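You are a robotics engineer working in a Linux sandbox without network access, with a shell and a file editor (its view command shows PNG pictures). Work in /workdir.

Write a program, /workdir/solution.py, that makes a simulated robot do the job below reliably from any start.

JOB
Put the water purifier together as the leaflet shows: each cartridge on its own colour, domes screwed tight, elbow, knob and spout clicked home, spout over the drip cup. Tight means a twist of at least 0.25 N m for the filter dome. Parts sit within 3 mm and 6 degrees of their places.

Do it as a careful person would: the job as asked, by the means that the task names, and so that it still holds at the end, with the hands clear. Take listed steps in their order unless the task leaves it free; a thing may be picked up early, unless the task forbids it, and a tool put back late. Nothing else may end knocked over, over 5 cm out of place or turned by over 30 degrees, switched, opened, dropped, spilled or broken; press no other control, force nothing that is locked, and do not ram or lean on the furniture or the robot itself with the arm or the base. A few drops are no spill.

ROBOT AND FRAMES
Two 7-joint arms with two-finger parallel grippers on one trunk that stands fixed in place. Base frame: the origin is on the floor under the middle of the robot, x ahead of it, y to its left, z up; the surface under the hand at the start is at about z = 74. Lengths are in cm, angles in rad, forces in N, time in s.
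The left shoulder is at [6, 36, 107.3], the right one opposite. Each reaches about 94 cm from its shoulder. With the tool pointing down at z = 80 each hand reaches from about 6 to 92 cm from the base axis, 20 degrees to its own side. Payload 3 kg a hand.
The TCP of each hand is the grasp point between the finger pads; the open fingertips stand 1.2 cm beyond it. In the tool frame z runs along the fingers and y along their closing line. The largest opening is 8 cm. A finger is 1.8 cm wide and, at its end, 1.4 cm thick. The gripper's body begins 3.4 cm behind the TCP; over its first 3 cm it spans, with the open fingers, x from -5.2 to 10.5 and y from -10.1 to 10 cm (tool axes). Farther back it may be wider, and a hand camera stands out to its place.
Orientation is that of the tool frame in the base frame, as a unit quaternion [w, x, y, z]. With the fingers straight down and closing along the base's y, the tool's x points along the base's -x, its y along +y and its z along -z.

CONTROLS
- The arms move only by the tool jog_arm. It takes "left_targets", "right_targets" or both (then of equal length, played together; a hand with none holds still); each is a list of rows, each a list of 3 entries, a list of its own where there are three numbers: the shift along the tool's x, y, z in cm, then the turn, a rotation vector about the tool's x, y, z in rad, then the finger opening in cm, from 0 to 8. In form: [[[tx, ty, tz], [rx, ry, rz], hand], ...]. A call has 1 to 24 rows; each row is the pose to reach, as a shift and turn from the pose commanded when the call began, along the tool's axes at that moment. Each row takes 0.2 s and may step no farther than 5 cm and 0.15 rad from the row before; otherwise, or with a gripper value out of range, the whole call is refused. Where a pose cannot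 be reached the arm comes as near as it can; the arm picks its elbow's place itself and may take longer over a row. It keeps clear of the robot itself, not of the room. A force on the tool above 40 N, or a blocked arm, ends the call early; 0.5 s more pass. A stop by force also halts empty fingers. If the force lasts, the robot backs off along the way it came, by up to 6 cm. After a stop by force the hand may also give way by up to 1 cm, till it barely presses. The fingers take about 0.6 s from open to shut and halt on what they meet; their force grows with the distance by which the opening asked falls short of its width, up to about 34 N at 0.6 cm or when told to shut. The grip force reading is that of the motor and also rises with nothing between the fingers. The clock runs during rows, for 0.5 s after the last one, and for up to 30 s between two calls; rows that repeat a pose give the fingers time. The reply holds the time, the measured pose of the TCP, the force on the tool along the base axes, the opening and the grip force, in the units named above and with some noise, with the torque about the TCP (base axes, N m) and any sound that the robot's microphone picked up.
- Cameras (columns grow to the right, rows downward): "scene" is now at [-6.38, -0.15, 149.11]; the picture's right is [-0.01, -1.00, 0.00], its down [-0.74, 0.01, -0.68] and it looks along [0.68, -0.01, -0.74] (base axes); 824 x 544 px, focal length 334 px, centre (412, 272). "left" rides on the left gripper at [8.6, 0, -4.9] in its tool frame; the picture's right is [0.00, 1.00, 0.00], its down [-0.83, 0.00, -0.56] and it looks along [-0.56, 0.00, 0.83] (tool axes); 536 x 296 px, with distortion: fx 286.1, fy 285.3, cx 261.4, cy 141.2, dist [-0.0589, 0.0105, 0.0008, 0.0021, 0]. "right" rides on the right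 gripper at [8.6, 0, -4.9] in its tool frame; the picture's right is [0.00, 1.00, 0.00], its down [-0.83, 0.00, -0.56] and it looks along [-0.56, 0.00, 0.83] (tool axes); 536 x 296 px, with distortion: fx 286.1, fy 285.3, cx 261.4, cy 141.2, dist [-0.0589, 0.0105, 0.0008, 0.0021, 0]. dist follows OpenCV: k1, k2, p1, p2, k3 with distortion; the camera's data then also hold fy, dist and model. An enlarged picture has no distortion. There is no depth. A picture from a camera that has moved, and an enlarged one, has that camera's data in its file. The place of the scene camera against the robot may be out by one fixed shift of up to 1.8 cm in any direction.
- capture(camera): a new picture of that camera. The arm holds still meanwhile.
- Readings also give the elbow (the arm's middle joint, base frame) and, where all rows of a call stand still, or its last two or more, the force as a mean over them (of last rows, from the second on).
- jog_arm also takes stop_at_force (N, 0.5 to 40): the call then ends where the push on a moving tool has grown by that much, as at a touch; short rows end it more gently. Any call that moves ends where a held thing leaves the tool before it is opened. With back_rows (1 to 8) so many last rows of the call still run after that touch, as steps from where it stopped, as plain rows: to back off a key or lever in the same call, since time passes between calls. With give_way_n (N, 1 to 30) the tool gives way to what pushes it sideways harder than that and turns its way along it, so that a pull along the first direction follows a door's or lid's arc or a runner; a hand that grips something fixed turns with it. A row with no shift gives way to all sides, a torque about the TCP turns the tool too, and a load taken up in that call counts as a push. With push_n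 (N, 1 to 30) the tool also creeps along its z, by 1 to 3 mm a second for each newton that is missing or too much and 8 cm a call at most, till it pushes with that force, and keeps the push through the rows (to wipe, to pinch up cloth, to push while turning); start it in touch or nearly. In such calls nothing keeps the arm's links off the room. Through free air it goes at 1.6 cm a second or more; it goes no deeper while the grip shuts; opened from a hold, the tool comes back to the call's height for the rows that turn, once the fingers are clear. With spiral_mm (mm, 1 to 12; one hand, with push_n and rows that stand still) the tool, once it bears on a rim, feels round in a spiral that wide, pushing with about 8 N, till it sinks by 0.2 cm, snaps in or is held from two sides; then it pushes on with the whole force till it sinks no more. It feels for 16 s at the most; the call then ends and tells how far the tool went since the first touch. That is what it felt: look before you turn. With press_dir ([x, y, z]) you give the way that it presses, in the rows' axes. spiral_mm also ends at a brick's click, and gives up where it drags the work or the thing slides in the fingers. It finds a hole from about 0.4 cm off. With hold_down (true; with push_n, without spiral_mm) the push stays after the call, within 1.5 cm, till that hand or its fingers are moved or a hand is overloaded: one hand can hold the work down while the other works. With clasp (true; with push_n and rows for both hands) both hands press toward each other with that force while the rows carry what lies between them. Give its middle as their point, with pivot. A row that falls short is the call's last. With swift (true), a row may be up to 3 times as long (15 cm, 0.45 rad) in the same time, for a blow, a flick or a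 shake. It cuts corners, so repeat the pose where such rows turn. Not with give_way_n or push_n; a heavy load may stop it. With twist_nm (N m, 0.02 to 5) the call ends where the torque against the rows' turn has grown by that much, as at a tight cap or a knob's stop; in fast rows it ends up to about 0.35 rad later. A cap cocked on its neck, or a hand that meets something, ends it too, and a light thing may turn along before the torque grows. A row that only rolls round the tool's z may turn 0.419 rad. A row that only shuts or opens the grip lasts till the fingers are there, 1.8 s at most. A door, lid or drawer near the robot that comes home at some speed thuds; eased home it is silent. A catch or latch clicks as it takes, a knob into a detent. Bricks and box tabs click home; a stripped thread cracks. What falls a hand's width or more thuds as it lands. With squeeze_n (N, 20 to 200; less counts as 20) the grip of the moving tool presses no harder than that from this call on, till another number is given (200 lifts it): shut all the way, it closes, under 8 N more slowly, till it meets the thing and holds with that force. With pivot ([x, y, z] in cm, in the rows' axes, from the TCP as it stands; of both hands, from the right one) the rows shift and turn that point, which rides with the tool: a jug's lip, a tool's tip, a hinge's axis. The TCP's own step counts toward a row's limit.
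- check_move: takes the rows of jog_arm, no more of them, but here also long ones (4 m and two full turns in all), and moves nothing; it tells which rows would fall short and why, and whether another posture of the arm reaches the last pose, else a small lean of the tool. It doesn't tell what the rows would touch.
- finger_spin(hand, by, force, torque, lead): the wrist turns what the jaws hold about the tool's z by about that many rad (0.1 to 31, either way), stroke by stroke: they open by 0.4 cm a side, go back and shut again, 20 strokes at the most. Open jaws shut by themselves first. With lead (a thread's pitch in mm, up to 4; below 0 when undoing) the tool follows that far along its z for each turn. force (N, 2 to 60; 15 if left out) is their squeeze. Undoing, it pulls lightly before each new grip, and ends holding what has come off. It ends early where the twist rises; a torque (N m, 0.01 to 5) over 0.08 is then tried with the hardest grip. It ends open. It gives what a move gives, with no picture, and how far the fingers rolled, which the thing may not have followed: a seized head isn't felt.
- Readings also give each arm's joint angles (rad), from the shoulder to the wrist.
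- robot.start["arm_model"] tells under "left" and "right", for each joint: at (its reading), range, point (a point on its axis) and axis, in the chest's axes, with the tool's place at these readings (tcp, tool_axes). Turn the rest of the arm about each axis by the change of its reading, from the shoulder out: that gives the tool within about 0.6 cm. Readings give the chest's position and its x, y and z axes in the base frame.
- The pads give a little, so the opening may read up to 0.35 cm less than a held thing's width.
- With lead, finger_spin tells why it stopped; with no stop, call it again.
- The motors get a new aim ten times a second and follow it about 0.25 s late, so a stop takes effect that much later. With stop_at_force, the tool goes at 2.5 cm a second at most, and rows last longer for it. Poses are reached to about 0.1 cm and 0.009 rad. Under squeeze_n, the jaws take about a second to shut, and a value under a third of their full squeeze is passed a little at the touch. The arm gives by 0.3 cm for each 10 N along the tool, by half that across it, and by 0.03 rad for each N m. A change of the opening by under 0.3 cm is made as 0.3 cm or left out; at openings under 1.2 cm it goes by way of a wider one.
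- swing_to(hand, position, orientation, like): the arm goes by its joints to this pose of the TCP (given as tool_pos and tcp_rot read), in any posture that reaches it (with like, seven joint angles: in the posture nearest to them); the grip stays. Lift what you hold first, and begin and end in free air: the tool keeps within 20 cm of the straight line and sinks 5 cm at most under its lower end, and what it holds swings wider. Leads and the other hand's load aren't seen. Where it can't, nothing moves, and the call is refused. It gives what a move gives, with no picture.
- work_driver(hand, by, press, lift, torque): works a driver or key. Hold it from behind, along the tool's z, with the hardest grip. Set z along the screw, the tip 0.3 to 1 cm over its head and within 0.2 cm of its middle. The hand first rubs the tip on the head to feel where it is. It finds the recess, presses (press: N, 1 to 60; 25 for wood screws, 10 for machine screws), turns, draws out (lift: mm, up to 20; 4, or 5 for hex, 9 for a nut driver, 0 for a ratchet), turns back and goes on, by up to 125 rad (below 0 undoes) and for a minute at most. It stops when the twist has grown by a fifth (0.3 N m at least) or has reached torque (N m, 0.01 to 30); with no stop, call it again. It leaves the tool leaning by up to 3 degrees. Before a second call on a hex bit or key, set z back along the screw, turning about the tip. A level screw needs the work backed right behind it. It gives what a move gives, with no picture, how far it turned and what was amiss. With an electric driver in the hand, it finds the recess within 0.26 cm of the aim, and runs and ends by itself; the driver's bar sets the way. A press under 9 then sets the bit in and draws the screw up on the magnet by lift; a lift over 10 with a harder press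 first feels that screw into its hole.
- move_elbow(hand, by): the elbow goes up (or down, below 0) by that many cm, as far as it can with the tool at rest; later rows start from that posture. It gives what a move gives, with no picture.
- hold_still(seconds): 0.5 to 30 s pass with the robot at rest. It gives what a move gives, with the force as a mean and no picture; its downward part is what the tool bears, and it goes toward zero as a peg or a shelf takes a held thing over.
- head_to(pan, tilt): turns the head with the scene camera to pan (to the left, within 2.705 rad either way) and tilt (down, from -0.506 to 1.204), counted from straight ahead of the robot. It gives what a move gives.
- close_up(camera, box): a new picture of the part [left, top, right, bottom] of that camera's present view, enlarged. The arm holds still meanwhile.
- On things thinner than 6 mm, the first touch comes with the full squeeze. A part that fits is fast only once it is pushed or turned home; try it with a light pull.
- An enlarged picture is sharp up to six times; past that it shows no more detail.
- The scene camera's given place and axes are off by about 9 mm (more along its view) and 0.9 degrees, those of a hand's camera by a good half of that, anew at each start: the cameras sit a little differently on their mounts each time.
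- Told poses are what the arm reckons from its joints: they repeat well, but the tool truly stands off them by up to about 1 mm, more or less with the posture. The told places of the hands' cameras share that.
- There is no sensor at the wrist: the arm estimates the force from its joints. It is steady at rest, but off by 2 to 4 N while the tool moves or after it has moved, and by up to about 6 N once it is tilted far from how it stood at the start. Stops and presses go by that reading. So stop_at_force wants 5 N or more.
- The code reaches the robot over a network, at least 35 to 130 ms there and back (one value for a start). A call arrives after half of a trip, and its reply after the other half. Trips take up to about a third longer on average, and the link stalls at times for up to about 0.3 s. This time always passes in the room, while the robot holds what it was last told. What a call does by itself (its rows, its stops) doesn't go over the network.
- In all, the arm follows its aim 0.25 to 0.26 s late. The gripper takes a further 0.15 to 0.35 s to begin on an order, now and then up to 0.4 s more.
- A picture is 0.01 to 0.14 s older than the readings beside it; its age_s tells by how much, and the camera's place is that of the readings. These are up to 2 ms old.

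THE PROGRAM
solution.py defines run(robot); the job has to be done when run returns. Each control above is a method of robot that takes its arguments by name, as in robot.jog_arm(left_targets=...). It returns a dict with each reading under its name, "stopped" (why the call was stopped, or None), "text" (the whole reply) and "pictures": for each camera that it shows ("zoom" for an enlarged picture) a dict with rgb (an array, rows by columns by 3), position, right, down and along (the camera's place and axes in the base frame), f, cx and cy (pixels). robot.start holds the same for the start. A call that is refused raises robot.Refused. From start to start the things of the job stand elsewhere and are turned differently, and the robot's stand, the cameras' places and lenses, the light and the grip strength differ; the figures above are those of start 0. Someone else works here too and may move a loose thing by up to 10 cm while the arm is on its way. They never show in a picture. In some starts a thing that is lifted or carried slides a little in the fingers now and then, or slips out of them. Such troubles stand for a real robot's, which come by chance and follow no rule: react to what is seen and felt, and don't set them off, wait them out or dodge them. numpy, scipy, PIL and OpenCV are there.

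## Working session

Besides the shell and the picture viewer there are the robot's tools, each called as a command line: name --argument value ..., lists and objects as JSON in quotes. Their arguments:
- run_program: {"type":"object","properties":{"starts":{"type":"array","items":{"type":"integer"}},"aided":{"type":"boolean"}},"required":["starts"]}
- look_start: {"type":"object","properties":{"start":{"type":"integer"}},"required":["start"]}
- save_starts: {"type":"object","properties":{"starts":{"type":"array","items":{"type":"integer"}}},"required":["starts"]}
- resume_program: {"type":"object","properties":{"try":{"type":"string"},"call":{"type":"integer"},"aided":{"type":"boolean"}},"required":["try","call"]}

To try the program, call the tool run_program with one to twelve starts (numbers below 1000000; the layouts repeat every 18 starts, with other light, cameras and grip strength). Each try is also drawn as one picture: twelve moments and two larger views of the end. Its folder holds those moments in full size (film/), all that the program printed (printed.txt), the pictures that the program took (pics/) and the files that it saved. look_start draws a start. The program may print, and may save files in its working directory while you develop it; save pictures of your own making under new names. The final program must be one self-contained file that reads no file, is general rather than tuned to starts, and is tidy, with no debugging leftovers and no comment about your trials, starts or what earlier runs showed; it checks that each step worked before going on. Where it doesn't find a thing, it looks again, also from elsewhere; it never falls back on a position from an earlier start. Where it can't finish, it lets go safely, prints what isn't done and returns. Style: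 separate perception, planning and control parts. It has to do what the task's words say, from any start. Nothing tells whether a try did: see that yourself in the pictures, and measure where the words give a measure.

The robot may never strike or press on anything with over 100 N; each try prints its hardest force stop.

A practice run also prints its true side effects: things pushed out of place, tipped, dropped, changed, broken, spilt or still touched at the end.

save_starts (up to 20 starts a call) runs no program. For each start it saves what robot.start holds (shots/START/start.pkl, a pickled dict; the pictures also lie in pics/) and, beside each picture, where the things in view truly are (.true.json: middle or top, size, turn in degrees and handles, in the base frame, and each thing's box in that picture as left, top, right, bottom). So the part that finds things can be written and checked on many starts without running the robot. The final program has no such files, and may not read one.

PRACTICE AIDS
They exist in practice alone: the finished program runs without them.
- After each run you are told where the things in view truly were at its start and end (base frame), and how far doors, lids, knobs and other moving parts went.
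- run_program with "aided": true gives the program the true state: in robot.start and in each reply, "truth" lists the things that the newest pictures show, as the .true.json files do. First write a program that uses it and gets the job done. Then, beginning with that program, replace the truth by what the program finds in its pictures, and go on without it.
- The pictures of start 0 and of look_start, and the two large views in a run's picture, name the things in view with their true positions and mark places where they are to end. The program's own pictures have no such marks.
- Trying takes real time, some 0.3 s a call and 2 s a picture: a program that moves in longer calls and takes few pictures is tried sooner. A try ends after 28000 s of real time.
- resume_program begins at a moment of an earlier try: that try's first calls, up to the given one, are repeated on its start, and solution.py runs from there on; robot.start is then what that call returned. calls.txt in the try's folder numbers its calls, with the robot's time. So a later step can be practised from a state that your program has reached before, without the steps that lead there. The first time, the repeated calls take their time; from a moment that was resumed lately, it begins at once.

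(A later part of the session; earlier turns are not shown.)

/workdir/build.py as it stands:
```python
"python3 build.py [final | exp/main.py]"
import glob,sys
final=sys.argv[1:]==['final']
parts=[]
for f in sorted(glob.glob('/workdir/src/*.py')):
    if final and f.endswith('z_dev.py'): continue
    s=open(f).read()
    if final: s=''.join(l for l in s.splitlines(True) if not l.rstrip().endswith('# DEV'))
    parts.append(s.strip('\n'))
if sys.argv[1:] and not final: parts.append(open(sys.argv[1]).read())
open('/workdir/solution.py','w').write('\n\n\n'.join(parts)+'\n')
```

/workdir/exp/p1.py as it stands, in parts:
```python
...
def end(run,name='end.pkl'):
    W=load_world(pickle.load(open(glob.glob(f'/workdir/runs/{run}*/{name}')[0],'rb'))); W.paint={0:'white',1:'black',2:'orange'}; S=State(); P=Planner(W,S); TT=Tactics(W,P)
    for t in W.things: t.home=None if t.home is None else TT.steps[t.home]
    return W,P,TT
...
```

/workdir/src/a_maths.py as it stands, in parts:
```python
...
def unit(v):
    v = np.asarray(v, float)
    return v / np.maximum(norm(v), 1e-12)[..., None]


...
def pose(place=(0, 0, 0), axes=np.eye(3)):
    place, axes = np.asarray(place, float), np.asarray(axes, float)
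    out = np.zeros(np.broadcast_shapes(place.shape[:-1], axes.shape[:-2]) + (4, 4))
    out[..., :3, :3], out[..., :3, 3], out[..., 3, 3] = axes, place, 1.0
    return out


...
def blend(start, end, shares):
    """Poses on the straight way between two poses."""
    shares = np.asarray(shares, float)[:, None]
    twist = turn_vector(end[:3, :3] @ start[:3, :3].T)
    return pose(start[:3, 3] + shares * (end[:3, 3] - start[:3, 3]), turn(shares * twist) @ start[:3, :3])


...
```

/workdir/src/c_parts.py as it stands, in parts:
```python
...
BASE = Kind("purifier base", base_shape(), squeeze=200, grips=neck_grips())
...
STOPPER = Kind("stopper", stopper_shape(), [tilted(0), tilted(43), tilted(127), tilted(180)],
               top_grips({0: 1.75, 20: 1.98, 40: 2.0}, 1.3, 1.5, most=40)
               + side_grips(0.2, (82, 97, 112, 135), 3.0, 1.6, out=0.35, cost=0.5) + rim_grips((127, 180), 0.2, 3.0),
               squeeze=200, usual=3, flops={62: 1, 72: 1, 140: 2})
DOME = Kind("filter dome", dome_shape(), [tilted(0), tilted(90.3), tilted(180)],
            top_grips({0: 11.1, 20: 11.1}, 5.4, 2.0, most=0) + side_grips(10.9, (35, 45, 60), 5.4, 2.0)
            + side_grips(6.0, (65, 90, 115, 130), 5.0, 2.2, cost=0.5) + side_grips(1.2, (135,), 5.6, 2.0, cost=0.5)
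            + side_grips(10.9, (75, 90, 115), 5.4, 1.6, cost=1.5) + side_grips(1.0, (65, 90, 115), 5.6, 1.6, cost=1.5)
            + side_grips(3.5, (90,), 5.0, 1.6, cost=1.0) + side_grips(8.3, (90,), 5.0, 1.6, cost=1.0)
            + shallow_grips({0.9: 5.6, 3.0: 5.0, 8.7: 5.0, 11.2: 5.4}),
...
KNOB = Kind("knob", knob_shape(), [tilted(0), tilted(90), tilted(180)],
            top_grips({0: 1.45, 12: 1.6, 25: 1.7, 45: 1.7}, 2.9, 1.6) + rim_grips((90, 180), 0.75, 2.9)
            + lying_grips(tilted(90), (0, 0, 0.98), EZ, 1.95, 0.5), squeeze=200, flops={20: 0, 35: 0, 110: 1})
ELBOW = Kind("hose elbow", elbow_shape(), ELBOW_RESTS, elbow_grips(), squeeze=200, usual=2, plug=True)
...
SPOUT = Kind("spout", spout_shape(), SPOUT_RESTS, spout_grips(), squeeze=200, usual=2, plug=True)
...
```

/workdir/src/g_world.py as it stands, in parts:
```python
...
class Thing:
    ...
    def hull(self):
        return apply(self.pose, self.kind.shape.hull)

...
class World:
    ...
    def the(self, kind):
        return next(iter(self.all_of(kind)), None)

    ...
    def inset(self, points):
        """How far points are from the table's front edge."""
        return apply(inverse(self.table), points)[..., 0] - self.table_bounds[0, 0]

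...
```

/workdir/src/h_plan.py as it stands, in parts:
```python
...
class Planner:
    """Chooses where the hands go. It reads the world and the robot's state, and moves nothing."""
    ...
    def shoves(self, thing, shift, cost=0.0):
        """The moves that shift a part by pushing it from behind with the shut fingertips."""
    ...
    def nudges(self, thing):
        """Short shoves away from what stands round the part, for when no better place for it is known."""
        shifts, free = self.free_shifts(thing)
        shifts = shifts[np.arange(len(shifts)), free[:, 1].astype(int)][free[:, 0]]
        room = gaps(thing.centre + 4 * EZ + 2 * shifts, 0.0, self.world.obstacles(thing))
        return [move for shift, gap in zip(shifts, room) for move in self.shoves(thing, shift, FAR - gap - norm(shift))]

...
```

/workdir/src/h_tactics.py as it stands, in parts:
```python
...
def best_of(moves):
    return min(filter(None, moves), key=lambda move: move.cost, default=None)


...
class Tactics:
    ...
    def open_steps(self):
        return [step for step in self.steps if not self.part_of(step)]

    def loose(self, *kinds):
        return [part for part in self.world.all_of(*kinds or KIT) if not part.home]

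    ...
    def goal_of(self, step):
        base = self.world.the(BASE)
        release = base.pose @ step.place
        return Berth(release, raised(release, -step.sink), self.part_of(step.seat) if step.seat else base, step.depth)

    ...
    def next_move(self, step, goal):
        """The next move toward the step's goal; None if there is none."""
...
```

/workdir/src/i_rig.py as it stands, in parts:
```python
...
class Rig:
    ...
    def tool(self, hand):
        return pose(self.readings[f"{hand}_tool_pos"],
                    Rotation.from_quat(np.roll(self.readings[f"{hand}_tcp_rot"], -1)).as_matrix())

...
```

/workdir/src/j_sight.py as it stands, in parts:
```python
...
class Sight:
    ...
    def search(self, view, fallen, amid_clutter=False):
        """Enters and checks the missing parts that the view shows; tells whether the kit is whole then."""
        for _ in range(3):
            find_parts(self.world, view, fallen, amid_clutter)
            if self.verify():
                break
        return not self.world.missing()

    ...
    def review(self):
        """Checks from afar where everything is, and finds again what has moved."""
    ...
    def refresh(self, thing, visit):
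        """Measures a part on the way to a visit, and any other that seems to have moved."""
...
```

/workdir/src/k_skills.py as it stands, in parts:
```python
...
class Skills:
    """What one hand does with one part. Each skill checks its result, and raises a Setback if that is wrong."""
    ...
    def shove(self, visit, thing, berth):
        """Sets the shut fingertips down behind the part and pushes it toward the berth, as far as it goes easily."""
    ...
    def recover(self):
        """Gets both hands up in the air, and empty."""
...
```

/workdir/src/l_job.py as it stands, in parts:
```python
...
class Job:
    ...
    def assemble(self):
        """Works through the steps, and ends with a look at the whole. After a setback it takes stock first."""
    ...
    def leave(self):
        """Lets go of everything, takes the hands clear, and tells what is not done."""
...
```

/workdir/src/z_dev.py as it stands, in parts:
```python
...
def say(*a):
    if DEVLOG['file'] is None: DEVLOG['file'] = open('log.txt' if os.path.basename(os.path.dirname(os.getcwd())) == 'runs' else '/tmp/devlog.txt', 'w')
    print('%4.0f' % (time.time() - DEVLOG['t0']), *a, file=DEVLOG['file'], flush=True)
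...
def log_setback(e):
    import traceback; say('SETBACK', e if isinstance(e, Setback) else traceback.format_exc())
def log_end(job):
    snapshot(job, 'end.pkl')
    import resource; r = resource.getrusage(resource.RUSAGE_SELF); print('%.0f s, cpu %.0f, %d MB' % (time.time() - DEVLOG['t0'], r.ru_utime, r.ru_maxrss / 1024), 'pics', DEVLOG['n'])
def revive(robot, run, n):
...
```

```bash
cd /workdir && cat > exp/main_res.py <<'EOF'
def run(robot):
    run_, n, more = ('042_start143', 87, []) if robot.start['clock'] < 300 else ('042_start141', 126, [DOME, STOPPER, SPOUT, ELBOW, KNOB])
    job = revive(robot, run_, n)
    first = job.tactics.open_steps()[0]
    job.tactics.steps = job.tactics.steps[:[s is first for s in job.tactics.steps].index(True) + 1]
    job.tactics.endangered = lambda part: False
    job.sight.review()
    job.assemble()
    print('open', len(job.tactics.open_steps()))
    for kind in more:
        try:
            part = min(job.tactics.loose(kind), key=lambda t: abs(t.pose[2, 2]))
            if np.ptp(part.hull[:, 2]) > 6.5: continue
            job.sight.refresh(part, None)
            way = unit(part.pose[:3, 2] * (1, 1, 0)) if part.rolls else None
            move = best_of(job.planner.nudges(part) if way is None else job.planner.shoves(part, 3 * way) + job.planner.shoves(part, -3 * way))
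            before = part.centre
            say('SHOVE', kind.name, before.round(2), (move.berth.rest - part.pose)[:3, 3].round(2), move.visit.tool[:3, 3].round(2))
            job.skills.shove(move.visit, part, move.berth)
            thought = part.centre
            job.sight.refresh(part, None)
            say('SHOVED', (thought - before).round(2), (part.centre - before).round(2))
        except Exception as e:
            log_setback(e); job.skills.recover()
    job.leave(); log_end(job)
EOF
python3 build.py exp/main_res.py
```

```text
(no output)
```

resume_program --try "042_start143" --call 180 --aided true

```text
start 143: the program ran to its end; ended at 317 s after 51 calls; force stops 0; side effects: none; picture: runs/043_start143/film.png
truly, at the start (base frame, cm): purifier base middle [68.5, -20.9, 77.1], turned -93.0 degrees; sealing ring middle [50.9, -8.0, 75.7], turned -92.0 degrees; sediment cartridge middle [52.9, 2.3, 78.2], turned -173.0 degrees; cartridge stopper middle [43.3, -33.2, 75.3], turned 175.0 degrees; sealing ring middle [50.6, -15.5, 75.7], turned -92.0 degrees; carbon cartridge middle [86.3, 10.3, 78.2], turned -29.0 degrees; cartridge stopper middle [44.3, -8.2, 75.3], turned 26.0 degrees; sealing ring middle [50.3, -23.0, 75.7], turned -92.0 degrees; mineral cartridge middle [45.1, 2.9, 78.2], turned -42.0 degrees; cartridge stopper middle [40.7, -38.3, 75.3], turned 122.0 degrees; drip cup middle [59.9, -42.6, 74.9], turned 138.0 degrees; drip grid middle [45.5, -55.6, 75.1], turned 149.0 degrees; filter dome middle [77.8, -55.6, 76.7], turned -38.0 degrees; filter dome middle [71.8, -43.6, 76.7], turned 87.0 degrees; filter dome middle [68.8, -53.6, 76.7], turned -54.0 degrees; hose elbow middle [52.7, 9.7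, 75.0], turned 103.0 degrees
truly, at the end (base frame, cm): purifier base middle [68.6, -20.9, 77.1], turned -93.0 degrees; sealing ring middle [73.2, -21.1, 77.0], turned -114.0 degrees; sediment cartridge middle [52.9, 2.3, 78.2], turned -173.0 degrees; cartridge stopper middle [43.3, -33.2, 75.3], turned 175.0 degrees; sealing ring middle [72.6, -31.0, 77.0], turned -152.0 degrees; carbon cartridge middle [86.3, 10.3, 78.2], turned -29.0 degrees; cartridge stopper middle [44.3, -8.2, 75.3], turned 26.0 degrees; sealing ring middle [73.8, -11.1, 77.0], turned -96.0 degrees; mineral cartridge middle [45.1, 2.9, 78.2], turned -42.0 degrees; cartridge stopper middle [40.7, -38.3, 75.3], turned 122.0 degrees; drip cup middle [59.9, -42.6, 74.9], turned 138.0 degrees; drip grid middle [45.5, -55.6, 75.1], turned 149.0 degrees; filter dome middle [77.8, -55.6, 76.7], turned -38.0 degrees; filter dome middle [71.8, -43.6, 76.7], turned 87.0 degrees; filter dome middle [68.8, -53.6, 76.7], turned -54.0 degrees; hose elbow middle [52.7, 9.7, 75.0], turned 103.0 degrees
open 0
The purifier is put together.
487 s, cpu 9, 242 MB pics 17
```

```bash
cd /workdir && grep -vE "glance" runs/043_start143/log.txt | cut -c1-220 | head -40
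```

```text
 377     jog_a l 1  [36.46, 36.08, 158.28] F [-0.4, 2.2, 2.9] w 8.0 M -0.07 
 379     jog_a r 1  [36.56, -36.02, 158.17] F [0.4, -1.8, 1.0] w 8.0 M 0.17 
 386 find #1 sealing ring 0.34 sh0.75 sn0.87 e7504769 [72.81, -31.54, 77.95] tilt 20 
 386 find #1 sealing ring 0.33 sh0.75 sn0.89 e6504769 [72.8, -31.53, 77.96] tilt 20 
 387 find #1 sealing ring 0.32 sh0.72 sn0.89 e7505866 [72.76, -31.52, 77.97] tilt 21 
 398     jog_a r 19  [69.65, -33.39, 91.24] F [0.7, 0.2, -1.3] w 8.0 M 0.02 
 405     jog_a r 13  [71.86, -29.69, 91.14] F [0.5, -1.2, 0.8] w 8.0 M -0.04 
 406 inspect #3 sealing ring 0.76 sh1.00 sn0.71 e9878999 [72.63, -31.49, 78.0] tilt 22 
 412     jog_a r 13  [69.5, -33.33, 91.15] F [0.1, -0.5, 1.1] w 8.0 M 0.08 
 413 inspect #5 sealing ring 0.75 sh1.00 sn0.67 e9868999 [72.63, -31.41, 77.98] tilt 22 
 421     jog_a r 11  [72.3, -29.53, 91.17] F [-0.1, -1.1, 0.1] w 8.0 M -0.1 
 421 inspect #8 sealing ring 0.76 sh1.00 sn0.68 e8877999 [72.66, -31.47, 77.99] tilt 22 
 423 PLAN sealing ring | sealing ring 0.3 right grip 6 lean 0 stroke ([72.3, -30.5, 77.7], None) clock 285.0
 425     jog_a r 1  [71.97, -29.51, 91.18] F [0.1, 0.2, -1.1] w 8.0 M -0.14 
 428     jog_a r 7  [71.92, -29.46, 82.29] F [0.1, -2.1, 0.4] w 0.0 M -0.03 
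 437     jog_a r 14 {'stop_at_force': 5.0} [71.98, -29.51, 79.79] F [-0.2, -1.0, 0.4] w 0.0 M 0.06 stopped in row 14 (right hand): the force on the tool changed by as much as was asked; the commanded pose now lies on the
 442     jog_a r 3 {'push_n': 6.0, 'press_dir': [0.003116081018106471, -0.002508065209695452, 0.9999919997919946]} [71.79, -28.99, 79.76] F [1.2, -7.0, 5.7] w 0.0 M 0.06 
 445     jog_a r 3  [71.71, -28.65, 80.92] F [-1.1, -0.3, -0.6] w 0.0 M 0.02 
 447     jog_a r 5  [71.71, -28.97, 91.13] F [0.7, -1.0, -0.7] w 0.0 M -0.08 
 452     jog_a r 11  [69.95, -32.53, 91.31] F [0.2, -1.0, -0.8] w 0.0 M -0.06 
 453 inspect #12 sealing ring 0.62 sh0.69 sn0.92 e9979999 [72.51, -31.09, 77.03] tilt 2 
 459     jog_a r 10  [62.39, -30.33, 91.35] F [0.6, -0.3, 0.5] w 0.0 M -0.11 
 463     jog_a r 9  [71.8, -30.63, 91.33] F [-1.2, -0.2, -0.1] w 0.0 M 0.08 
 464 seat #16 purifier base 0.28 sh0.50 sn0.84 e8099939 [68.62, -21.02, 77.1] tilt 0 moved [-0.02, -0.08, -0.0, 0.0, 0.0, -0.02]
 464 check #16 sealing ring 0.59 sh0.68 sn0.67 e7786999 [72.54, -31.09, 76.97] tilt 1 moved [0.03, 0.18, -0.09, 0.54, -1.0, 0.0]
 467     jog_a r 2  [71.78, -30.68, 91.31] F [-1.3, 0.0, -0.5] w 1.3 M 0.04 
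 468     jog_a r 1  [71.78, -30.68, 91.31] F [-1.2, 0.1, -0.6] w 1.3 M 0.04 
 469     jog_a r 1  [71.78, -30.68, 91.31] F [-1.1, 0.0, -0.5] w 1.3 M 0.04 
 470     jog_a l 1  [36.51, 35.98, 158.35] F [0.6, 2.1, 2.3] w 8.0 M -0.11 
 476     jog_a r 19  [36.49, -36.02, 158.21] F [0.0, -2.3, 1.0] w 1.3 M 0.15 
 486     jog_a l 1  [36.54, 35.98, 158.32] F [0.3, 0.5, 3.2] w 8.0 M 0.0 
 487     jog_a r 1  [36.45, -36.02, 158.09] F [0.2, -1.7, 1.6] w 1.3 M 0.16 
```

resume_program --try "042_start141" --call 279 --aided true

```text
start 141: the program ran to its end; ended at 734 s after 213 calls; force stops 0; side effects: none; picture: runs/044_start141/film.png
truly, at the start (base frame, cm): purifier base middle [57.7, -25.3, 77.1], turned -97.0 degrees; sealing ring middle [38.2, -10.3, 75.7], turned -94.0 degrees; sediment cartridge middle [33.7, 0.0, 78.2], turned -7.0 degrees; sealing ring middle [37.7, -17.7, 75.7], turned -94.0 degrees; carbon cartridge middle [42.8, 3.5, 78.2], turned 79.0 degrees; cartridge stopper middle [42.2, -42.6, 75.2], turned 45.0 degrees; sealing ring middle [37.2, -25.2, 75.7], turned -94.0 degrees; mineral cartridge middle [47.6, 11.7, 78.2], turned -60.0 degrees; cartridge stopper middle [61.2, -48.7, 75.3], turned 155.0 degrees; drip cup middle [46.9, -51.9, 74.9], turned -88.0 degrees; drip grid middle [36.1, -59.4, 75.1], turned -92.0 degrees; filter dome middle [53.6, -61.6, 76.7], turned 90.0 degrees; filter dome middle [52.3, -44.9, 80.2], turned -95.0 degrees; filter dome middle [70.6, -56.2, 76.7], turned -98.0 degrees; hose elbow middle [75.2, 5.1, 75.0], turned -146.0 degrees; curved spout middle [64.7, 9.0, 75.6], turned -44.0 degrees
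truly, at the end (base frame, cm): purifier base middle [57.6, -25.3, 77.1], turned -96.0 degrees; sealing ring middle [63.3, -15.9, 77.0], turned -143.0 degrees; sediment cartridge middle [63.3, -15.9, 82.8], turned -64.0 degrees; cartridge stopper middle [28.3, -56.0, 75.3], turned 148.0 degrees; sealing ring middle [62.1, -25.9, 77.0], turned -144.0 degrees; carbon cartridge middle [62.1, -25.8, 82.8], turned 75.0 degrees; cartridge stopper middle [41.8, -39.5, 75.2], turned 20.0 degrees; sealing ring middle [61.1, -35.7, 77.0], turned -115.0 degrees; mineral cartridge middle [61.0, -35.7, 82.8], turned -37.0 degrees; drip cup middle [46.9, -51.9, 74.9], turned -88.0 degrees; drip grid middle [36.1, -59.4, 75.1], turned -92.0 degrees; filter dome middle [56.7, -61.7, 76.7], turned 89.0 degrees; filter dome middle [52.3, -44.9, 80.2], turned -95.0 degrees; filter dome middle [70.6, -56.2, 76.7], turned -98.0 degrees; hose elbow middle [77.5, 3.1, 75.0], turned -142.0 degrees; curved spout middle [65.3, 10.0, 75.3], turned -41.0 degrees
open 0
The purifier is put together.
1308 s, cpu 70, 247 MB pics 70
```

```bash
cd /workdir && grep -E "PLAN|SETB|SHOVE|inspect|check|Error" runs/044_start141/log.txt | cut -c1-170 | head -50
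```

```text
 656 inspect #3 orange cartridge 0.60 sh1.00 sn0.60 e6987599 [57.99, -25.54, 78.45] tilt 101 
 691 inspect #5 orange cartridge 0.56 sh1.00 sn0.82 e7998769 [57.89, -25.61, 78.61] tilt 90 
 695 PLAN orange cartridge | orange cartridge 33.9 left grip 35 lean 30 shove ([59.5, -33.5, 78.6], None) clock 413.3
 770 inspect #10 orange cartridge 0.68 sh1.00 sn0.87 e8999889 [58.01, -28.53, 78.61] tilt 89 
 773 PLAN orange cartridge | orange cartridge 12.6 right grip 13 lean 26 carry ([50.7, 1.8, 74.0], None) clock 455.7
 855 inspect #18 orange cartridge 0.74 sh1.00 sn0.84 e9898999 [50.82, 1.88, 78.27] tilt 0 
 857 PLAN orange cartridge | orange cartridge 0.8 right grip 0 lean 0 carry goal clock 495.3
 921 check #29 orange cartridge 0.71 sh1.00 sn0.81 e8898899 [61.05, -35.72, 82.87] tilt 1 moved [0.04, -0.01, 0.02, -0.22, -0.59, 0.0]
 950 inspect #32 filter dome 0.57 sh1.00 sn0.62 e8678889 [53.64, -61.54, 76.78] tilt 90 
 953 SHOVE filter dome [ 53.64 -61.54  76.78] [3.8  0.01 0.  ] [ 45.33 -61.62  80.2 ]
1015 inspect #37 filter dome 0.59 sh1.00 sn0.59 e8557889 [56.67, -61.61, 76.77] tilt 91 
1016 SHOVED [2.96 0.01 0.  ] [ 3.03 -0.07 -0.01]
1023 inspect #40 stopper 0.75 sh1.00 sn0.97 e9989998 [42.16, -42.62, 75.23] tilt 43 
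1032 SHOVE stopper [ 42.16 -42.62  75.23] [0.26 3.79 0.  ] [ 41.85 -46.2   76.91]
1075 inspect #45 stopper 0.76 sh1.00 sn0.93 e9989999 [41.79, -39.53, 75.21] tilt 43 
1079 SHOVED [0.2  2.96 0.  ] [-0.37  3.09 -0.02]
1091 inspect #48 spout 0.71 sh1.00 sn0.84 e8899989 [64.87, 9.02, 75.82] tilt 85 
1105 SHOVE spout [64.87  9.02 75.82] [ 3.79 -0.26  0.  ] [57.19  7.26 77.35]
1169 inspect #53 spout 0.74 sh1.00 sn0.93 e9999989 [65.41, 10.01, 75.36] tilt 99 
1170 SHOVED [ 2.96 -0.2   0.  ] [ 0.55  0.99 -0.45]
1179 inspect #56 hose elbow 0.68 sh1.00 sn0.95 e9988889 [75.18, 5.11, 74.97] tilt 90 
1190 SHOVE hose elbow [75.18  5.11 74.97] [ 3.15 -2.12  0.  ] [70.97  7.24 76.41]
1234 inspect #61 hose elbow 0.61 sh1.00 sn0.91 e9988879 [77.47, 3.07, 74.98] tilt 90 
1235 SHOVED [ 2.48 -1.67  0.  ] [ 2.29 -2.04  0.01]
1248 inspect #64 knob 0.71 sh1.00 sn0.86 e9887989 [30.3, -37.45, 74.97] tilt 1 
1252 SHOVE knob [ 30.3  -37.45  74.97] [-0.26 -3.79  0.  ] [ 30.52 -34.22  76.46]
1292 inspect #69 knob 0.73 sh1.00 sn0.82 e9877999 [30.22, -40.59, 75.0] tilt 1 
1294 SHOVED [-0.2  -2.96  0.  ] [-0.08 -3.14  0.03]
```

```bash
cd /workdir && python3 build.py
cat exp/mcall.sh; rm -f runs/mc/*.pkl; time bash exp/mcall.sh "[0]" | cut -c1-260
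```

```text
export OMP_NUM_THREADS=1 OPENBLAS_NUM_THREADS=1; cd /workdir/exp
python3 mc.py "range(0,18,2)" "$1" > /tmp/a.txt 2>&1 &
python3 mc.py "range(1,18,2)" "$1" > /tmp/b.txt 2>&1; wait; cat /tmp/a.txt /tmp/b.txt
0 0 57s max12 26m opper:[ dome]r20Tr2 knob:[ grid]r12TDRAG61/4r25
2 0 74s max9 25m knob:DRAG15/1r5
4 0 61s max10 28m  dome:[p cup]r11T~34r30Tl30Tr0
6 0 29s max5 21m 
8 0 45s max8 27m  ring:[opper]l0T[ base]HAUL3.0[ dome]l19T[ dome]l44T[p cup]r25Tl0
10 0 73s max14 26m 
12 0 51s max10 25m opper:[ dome]r0Tr19 knob:[p cup]r11Tr26
14 0 75s max10 27m 
16 0 79s max13 26m elbow:DRAG0/3l1Tl25Hl0
1 0 48s max8 27m 
3 0 70s max14 25m  ring:[elbow]l5Tl0
5 0 47s max8 24m 
7 0 59s max12 25m  ring:[elbow]r25Tr0
9 0 71s max21 25m  ring:[elbow]r26Tr0 opper:[ dome]r30TDRAG15/8r10
11 0 28s max4 22m 
13 0 49s max9 25m 
15 0 38s max7 25m  dome:~34~55r30Tr30Tr0 elbow:[spout]l34Hl0Tl25Hl0
17 0 58s max9 28m 
real	9m5.867s
user	16m43.639s
sys	0m1.270s
```

```bash
cd /workdir && ./exp/t <<'EOF'
from p1 import *
import re
rows=[]
for f in sorted(glob.glob('/workdir/runs/04[012]_*/log.txt')+glob.glob('/workdir/runs/037_*/log.txt')):
    W,P,TT=end(f.split('/')[3],'world.pkl'); cur=None; held=False
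    for l in open(f):
        if ' PLAN ' in l:
            cur=dict(run=f.split('/')[3],name=l.split('|')[1].split(' grip')[0].strip(),pts=[],goal='goal' in l); rows.append(cur); held=False; n=0
        elif cur and 'in hand' in l:
            n+=1; held=n==1
        elif 'SETBACK' in l: held=False
        elif held:
            m=re.search(r'(jog_a|swing) [lr] (\d*) .*?\[([-\d., ]+)\] F',l)
            if m: p=np.array(eval(m.group(3))); cur['pts'].append((p[2],W.inset(p),m.group(1)=='swing'))
rows=[r for r in rows if r['pts']]
Z=np.array([max(p[0] for p in r['pts']) for r in rows]); I=np.array([min(p[1] for p in r['pts']) for r in rows]); N=np.array([sum(p[2] for p in r['pts']) for r in rows])
print(len(rows),'maxz pct',np.percentile(Z,[50,90,97,100]).round(),'inset pct',np.percentile(I,[0,3,10,25,50]).round(),'swings',(N>0).mean().round(2),N.max())
for r,z,i,n in zip(rows,Z,I,N):
    if z>112 or i<9: print(r['run'],r['name'],r['goal'],round(z),round(i),n)
EOF
```

```text
597 maxz pct [ 97. 104. 104. 112.] inset pct [ 5.  9. 12. 21. 30.] swings 0.02 16
037_start84 hose elbow 10.4 left False 96 9 0
037_start86 hose elbow 10.8 left False 97 9 0
037_start89 spout 15.1 left False 95 8 0
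037_start99 filter dome 44.8 right False 95 5 0
037_start99 stopper 11.8 right False 94 6 0
037_start99 hose elbow 10.3 left False 97 9 0
040_start109 filter dome 16.2 right False 97 7 0
040_start115 hose elbow 17.9 right False 92 8 0
040_start127 filter dome 16.2 right False 97 7 0
040_start133 hose elbow 17.9 right False 92 7 0
041_start109 filter dome 16.2 right False 97 8 0
041_start134 filter dome 21.4 right False 101 8 0
041_start134 filter dome 8.3 right False 104 6 0
041_start134 hose elbow 11.2 right False 97 9 0
041_start135 hose elbow 19.3 right False 93 7 0
041_start135 hose elbow 11.5 left False 97 9 0
041_start136 filter dome 13.9 right False 96 8 0
042_start143 hose elbow 10.3 left False 97 9 0
042_start143 spout 15.0 left False 95 8 0
```

```bash
cd /workdir && cat > exp/ins.py <<'EOF'
from p1 import *
for run in sys.argv[1:]:
    W,P,TT=end(run,'world.pkl'); S=P.state; s=run+' base %.0f:'%W.inset(W.the(BASE).centre)
    for step in TT.steps:
        for k in range(8):
            goal=TT.goal_of(step); m=TT.next_move(step,goal)
            if not m: s+=' FAIL'; t=TT.loose(step.kind)[0]; break
            t=m.thing; S.q[m.visit.hand]=m.visit.posture; S.busy_hand=m.visit.hand
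            if m.berth is goal: break
            s+=' %s%s %.0f>%.0f'%(t.kind.name[-4:],'' if m.skill=='carry' else '/'+m.skill,W.inset(t.centre),W.inset(m.berth.rest[:3,3]))
            W.move(t,m.berth.rest if m.skill!='stroke' else blend(t.pose,m.berth.rest,[.55])[0])
        t.pose=goal.rest; t.home=step
    print(s,flush=True)
EOF
cd exp; export OMP_NUM_THREADS=1 OPENBLAS_NUM_THREADS=1; python3 ins.py 042_start140 041_start134 041_start136 042_start143 > /tmp/a.txt 2>&1 & python3 ins.py 041_start109 037_start99 041_start135 042_start141 > /tmp/b.txt 2>&1; wait; cat /tmp/a.txt /tmp/b.txt
```

```text
042_start140 base 31: pper 17>20 dome 30>32 dome 46>36 dome 42>42 dome 19>34 dome 40>28 lbow 22>10  cup 5>24 pout/drag 39>46 pout 42>14 pout 16>31
041_start134 base 30: pper 16>45 base/haul 30>27 dome 20>8 dome 29>42  cup 41>24 dome 30>24 dome 18>32 lbow 6>10 pout 30>22 pout 22>33
041_start136 base 32: dome 21>22 dome 48>26 dome 22>22 dome 34>54 dome 48>22 knob 5>21 lbow 41>45 lbow 44>40 pout 25>33
042_start143 base 28: idge 45>22 dome 32>26 dome 20>30 dome 30>34 dome 30>30 dome 39>40 dome 34>34 lbow 11>41 lbow 40>10 pout 27>27 pout 22>10
041_start109 base 31: ring 10>20 pper 3>23 dome 24>20 dome 42>14 dome 16>34 dome 35>41 dome 36>36 lbow 31>23 lbow 22>29 grid 6>30 pout 43>29
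037_start99 base 27: lbow 41>5 dome 35>16 pper/drag 35>31 dome 23>22 dome 47>18 dome 24>22 lbow 6>10 pout 35>27
041_start135 base 27: lbow 41>15 dome 34>18 pper/drag 34>34 dome 23>24 dome 47>18 dome 24>24 lbow 16>10 pout 36>26
042_start141 base 31: dome 46>22 dome/stroke 29>23 dome/stroke 29>23 dome 29>17 dome 22>22 pout 36>34 lbow 46>41 lbow 42>10
```

```bash
cd /workdir && cat build.py && python3 build.py final && cat > exp/unused.py <<'EOF'
import ast,re,collections,builtins,symtable
src=open('/workdir/solution.py').read(); tree=ast.parse(src)
loads=collections.Counter()
for n in ast.walk(tree):
    if isinstance(n,ast.Name) and isinstance(n.ctx,ast.Load): loads[n.id]+=1
    if isinstance(n,ast.Attribute) and isinstance(n.ctx,ast.Load): loads[n.attr]+=1
    if isinstance(n,ast.Constant) and isinstance(n.value,str): loads[n.value]+=1
top=set()
for n in ast.walk(tree):
    if isinstance(n,(ast.FunctionDef,ast.ClassDef)) and not loads[n.name] and n.name not in('run','__init__'): print('unused def',n.name)
    if isinstance(n,ast.Attribute) and isinstance(n.ctx,ast.Store) and not loads[n.attr]: print('unused attr',n.attr)
    if isinstance(n,(ast.Import,ast.ImportFrom)):
        for a in n.names:
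            if not loads[a.asname or a.name]: print('unused import',a.name)
    if isinstance(n,ast.FunctionDef):
        L={m.id for m in ast.walk(n) if isinstance(m,ast.Name) and isinstance(m.ctx,ast.Load)}
        S={m.id for m in ast.walk(n) if isinstance(m,ast.Name) and isinstance(m.ctx,ast.Store)}|{a.arg for a in n.args.args}
        if (u:=S-L-{'_','self'}): print('unused in',n.name,u)
for n in tree.body:
    if isinstance(n,ast.Assign):
        for m in ast.walk(n.targets[0]):
            if isinstance(m,ast.Name) and not loads[m.id]: print('unused global',m.id)
t=symtable.symtable(src,'s','exec'); G={s.get_name() for s in t.get_symbols() if s.is_assigned() or s.is_imported() or s.is_namespace()}|set(dir(builtins))
def walk(t):
    for s in t.get_symbols():
        if s.is_global() and s.is_referenced() and s.get_name() not in G: print('UNDEFINED',s.get_name(),t.get_name())
    for c in t.get_children(): walk(c)
walk(t)
print(len(src.split('\n')),'lines;',sum(len(l)>120 for l in src.split('\n')),'over 120;',sum(len(l)>130 for l in src.split('\n')),'over 130')
EOF
python3 exp/unused.py; grep -nE "DEV|say\(|log_|truth|pickle|open\(" solution.py | head; head -40 solution.py
```

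```text
"python3 build.py [final | exp/main.py]"
import glob,sys
final=sys.argv[1:]==['final']
parts=[]
for f in sorted(glob.glob('/workdir/src/*.py')):
    if final and f.endswith('z_dev.py'): continue
    s=open(f).read()
    if final: s=''.join(l for l in s.splitlines(True) if not l.rstrip().endswith('# DEV'))
    parts.append(s.strip('\n'))
if sys.argv[1:] and not final: parts.append(open(sys.argv[1]).read())
open('/workdir/solution.py','w').write('\n\n\n'.join(parts)+'\n')
3103 lines; 62 over 120; 6 over 130
"""Puts the water purifier together in the order of its leaflet.

Perception finds the parts by matching their shapes to the pictures, and keeps a model of the table.
Planning chooses from that model the next move, its grip and a clear way for the arm.
Control makes the move and checks its result; after a setback the robot looks round and plans afresh.
"""

import copy
import functools
import itertools
from collections import Counter, namedtuple
from contextlib import suppress

import cv2
import numpy as np
from scipy.spatial.transform import Rotation

# ======================================================================================
# Geometry helpers (lengths in cm, angles in rad, poses as 4 x 4 matrices)
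# ======================================================================================

EX, EY, EZ = np.eye(3)
TABLE_Z = 74.0
HANDS = ("left", "right")


def norm(v):
    return np.sqrt(np.sum(np.square(v), axis=-1))


def unit(v):
    v = np.asarray(v, float)
    return v / np.maximum(norm(v), 1e-12)[..., None]


def turn(vectors):
    """Rotation matrices of rotation vectors."""
    vectors = np.array(vectors, float)
    return Rotation.from_rotvec(vectors.reshape(-1, 3)).as_matrix().reshape(vectors.shape + (3,))
```

```bash
cd /workdir && grep -nE '^.{121,}$' src/[a-l]*.py | grep -v "# DEV" | sed 's/^src\///' 
```

```text
b_shape.py:211:        poses, bearing = poses @ spin(repeats), np.round((bearing - repeats) * np.maximum(np.cos(rise * 0.2), 0.1) / 0.2)
c_parts.py:133:    """A grip across the part's axis. The hand leans from that axis by so many degrees, below 0 with its camera under."""
c_parts.py:164:    """Grips for turning a low round part that lies so tilted: with the pads' lowest corners, across it at that height."""
c_parts.py:167:        frame = pose(height * EZ) @ tilted(-tilt) @ tilted(bearing, EZ) @ tilted(lean) @ DOWN @ pose((0.45 * np.sign(lean), 0, -0.7))
d_view.py:128:            pixels, depth = self.project(apply(solid.frame, half * np.array(list(itertools.product((-1, 1), repeat=3)))))
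d_view.py:133:            u, v = np.meshgrid(*((np.arange(low[i], high[i]) * DEPTH_STEP + 1.5 - self.middle[i]) / self.f for i in (0, 1)))
d_view.py:146:        """From now on the robot and the solids hide what lies behind them, and claimed solids all that overlaps them."""
e_fit.py:39:    """For each pose the support by each sector of the edges, by skin and by halo, and the share of each that is in sight."""
e_fit.py:53:    support[:, EDGE_COUNT:] = np.maximum(np.abs(support[:, EDGE_COUNT:] - (np.arange(SKIN_COUNT + HALO_COUNT) >= SKIN_COUNT)),
e_fit.py:55:    return np.stack([np.add.reduceat(values, GROUPS[:-1], 1, np.float32) / np.diff(GROUPS) for values in (support * seen, seen)])
e_fit.py:152:            told_points, told_planes = (vectors @ seen.view.told[:3, :3] for vectors in (points - seen.view.eye, planes))
e_fit.py:157:            weights = seen.weights / (1 + (miss / (softness * max(tolerance, 0.7 / seen.view.scale_at(centre)))) ** 2) ** 2
e_fit.py:183:    hits = np.concatenate([edge_misses(shape, frame, view, 0.25) < max(0.05 + shape.blur / 4, 0.8 / view.scale_at(frame[:3, 3]))
e_fit.py:213:    fits = [refine(shape, expected, views, spread)] + [refine(shape, start, views, widest, expected) for start in (expected, *starts)]
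e_fit.py:214:    worths = [closeness(shape, fit, views) - 0.06 * norm(misplacement(shape, fit, expected) * (1, 1, 1, 5, 5, 5)) for fit in fits]
f_arm.py:96:        return np.minimum(np.minimum(postures - self.limits[0], self.limits[1] - postures).min(-1), postures[..., 3] - 0.5)
f_arm.py:113:            wish = (np.clip(postures, self.limits[0] + 0.45, self.limits[1] - 0.45) - postures)[..., None] * (done < easing)
f_arm.py:115:            step = (wish + rates @ np.linalg.solve(back @ rates + 1e-4 * np.eye(6), errors[..., None] - back @ wish))[..., 0]
g_world.py:243:    _, heading, bounds = max((outline(heading + change) for change in np.arange(-0.04, 0.04, 0.004)), key=lambda o: o[0])
g_world.py:333:        guesses += [frames for frames in world.perches(kind, 0.08) if odds == 1 and norm((frames[0] - thing.pose)[:3, 3]) < 3]
g_world.py:343:    steps = [(x, 0, z, 0, tip, 0) for x in shifts[:-1] for z in shifts[shifts > -0.6] for tip in np.linspace(-0.3, 0.3, 13)]
h_plan.py:103:                        (arm.links > 0, 0.0, self.robot_solids(hand, other_posture)), (arm.links > 2, -1.5, arm.column))], 0)
h_plan.py:106:        """How much room the arm, its hand and its load have to spare above the parts; alone, with the other arm parked."""
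h_plan.py:134:        """The angles, less than half a turn apart, between which the hand can roll about the z of a pose that it is near."""
h_plan.py:153:        wall_gap = (gaps(centres[::4], radii, self.world.walls).min(2) + [[0.4], [-0.3]]).min(0)      # the last bit is felt
h_plan.py:160:            costs += np.interp(norm(pose_errors(tools, failure) * (30, 30, 30, 1, 1, 1)), (0.1, 0.2, 0.6, 0.8), (5, 2, 2, 0))
h_plan.py:216:        balls = self.arms[move.visit.hand].body(move.visit.posture, 8.0) + [ball(move.thing.centre, move.thing.kind.shape.size + 3)]
h_plan.py:218:                if each.frame[2, 3] - each.radius < TABLE_Z + DOME_HEIGHT + 4 and each.radius > 1.5 and not each.half[2]]
h_plan.py:256:        """Poses of the tool, turned and leaning in many ways, that have the lowest edge of the fingertips at a point."""
h_plan.py:258:        turns = pose(point, self.world.walls[0].frame[:3, :3]) @ spin(np.arange(24) * np.pi / 12)[:, None] @ leans @ DOWN
h_plan.py:276:                moves += self.slides(thing, *self.pinches(thing, self.tiptoes(top - bite * EZ)), shift, cost - bite, "drag")
h_plan.py:288:        return self.slides(thing, tools, [SHUT] * len(tools), shift + RUN_UP * unit(shift), cost, "shove") if len(tools) else []
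h_plan.py:301:        return self.slides(ring, tools, [SHUT] * len(tools), (norm((neck - ring.centre)[:2]) + 0.6) * way, 0.0, "stroke")
h_plan.py:304:        """The poses shifted along their closing lines till the part is in the middle, and the grips that go round it."""
h_plan.py:314:        costs = cost + sum(weight * self.hand_costs(thing, pose(share * shift) @ parts, pose(share * shift) @ tools, grips)
h_plan.py:316:        costs[(apply(tools, HAND_BALLS[:, :3])[..., 2] - HAND_BALLS[:, 3]).min(1) < TABLE_Z + (1.0 if thing.rolls else 0.3)] = np.inf
h_plan.py:334:        reach = np.max([np.min([norm(spots[:, :2] - self.arms[hand].shoulder[:2]) for hand in crew], 0) for crew in crews], 0)
h_plan.py:351:            cost = 0.15 * rank + 0.5 * every_rest + 4 * ramp(world.inset(spot), 22, 8)      # what is dropped there may fall off
h_plan.py:368:        lift = max(-np.min(apply(frame @ inverse(load.frame), self.swept_balls(hand)[:, :3])[:, 2] - self.swept_balls(hand)[:, 3]) + 0.6, 0)
h_plan.py:369:        return [Berth(raised(place, lift), place) for spot in self.free_spots(load.thing, [[hand]], load.thing.kind.shape.size)
h_plan.py:444:        turns = (spin(np.arange(12) * np.pi / 6)[:, None] @ spin(np.radians([0, -20, 20, 40]), EY) @ DOWN).reshape(-1, 4, 4)
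h_tactics.py:85:        for other in sorted(others, key=lambda other: (bool(self.planner.picks(other)), -norm(other.centre - part.centre))):
h_tactics.py:89:        move = best_of(self.aside(other, (*pinned, part), [*reserved, *self.planner.footprint(wanted)]) for other in blockers)
h_tactics.py:126:            wipes = [move for ring in self.hanging(step, goal) for move in self.planner.wipes(ring, goal.release[:3, 3])]
h_tactics.py:136:            if move := best_of(self.planner.transfer(part, goal) for part in parts) or best_of(map(self.room_for, parts)):
h_tactics.py:138:        return best_of(self.clearing(part, Planner.nudges) for part in self.loose(step.kind) if not self.planner.picks(part))
i_rig.py:17:        self.arms = {hand: Arm(self.readings["arm_model"][hand], chest, inward) for hand, inward in zip(HANDS, (-EY, EY))}
i_rig.py:64:            rows = [[step[:3, 3].round(5).tolist(), turn_vector(step[:3, :3]).round(5).tolist(), float(self.openings[hand])]
i_rig.py:75:        return self.jog(hand, paced(np.array([self.aims[hand], *way]), stride, min(0.125, 0.04 + stride / 25)), **options)
i_rig.py:188:        return self.robot.close_up(camera=camera, box=[int(edge) for edge in (*corner, *(corner + size))])["pictures"]["zoom"]
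j_sight.py:71:            view = self.rig.hand_view(self.go_and_look(apply(base.pose, BASE_MARKS), distance, [hand], views, apart=1.0))
j_sight.py:75:            match = best_fit(BASE.shape, self.guesses_round(base, max(doubt, 0.5)), [view], (0.3, 0.3, 0.3, 0.008, 0.008, 0.015), 3)
j_sight.py:81:            for mark in marks[np.argsort(view.project(marks)[0][:, 0])][np.unique([0, len(marks) // 2, len(marks) - 1])]:
j_sight.py:83:                near = refine(BASE.shape, match.pose, close_ups[-1:], (0.1, 0.1, 0.1, 0.002, 0.002, 0.004), reaches=(0.12, 0.08))
j_sight.py:108:        adjust(BASE.shape, base.pose, [sightings(BASE.shape, match.pose, view, 0.1)], base.pose, np.zeros(6), 3, view.camera)
j_sight.py:285:        """Measures a seat's pose round a point, as the hand sees it past its load; a fitted part, by way of the base."""
k_skills.py:70:        """Sets the shut fingertips on the part and strokes it toward the berth; it goes about half as far as they do."""
k_skills.py:97:        if rig.width(hand) < 0.3 or not rig.lead(hand, [berth.rest @ inverse(thing.pose) @ visit.tool], 0.4, stop_at_force=15.0):
k_skills.py:160:        """Shifts the load, and with it a seat that has play, to the middle of the berth; returns the tool's pose there."""
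k_skills.py:181:        for berths in (planner.berths(thing, [[hand]], False), planner.berths(thing, [[hand]], True), planner.makeshifts(hand)):
k_skills.py:237:            upright = pose(((gripped + rig.tool(hand)) / 2 - upright)[:3, 3] * (1, 1, 0)) @ upright      # the axis as felt
l_job.py:67:            home = getattr(skills, step.fasten)(hand, tool) or (lodged and skills.settle(hand, raised(tool, -step.sink)))
```

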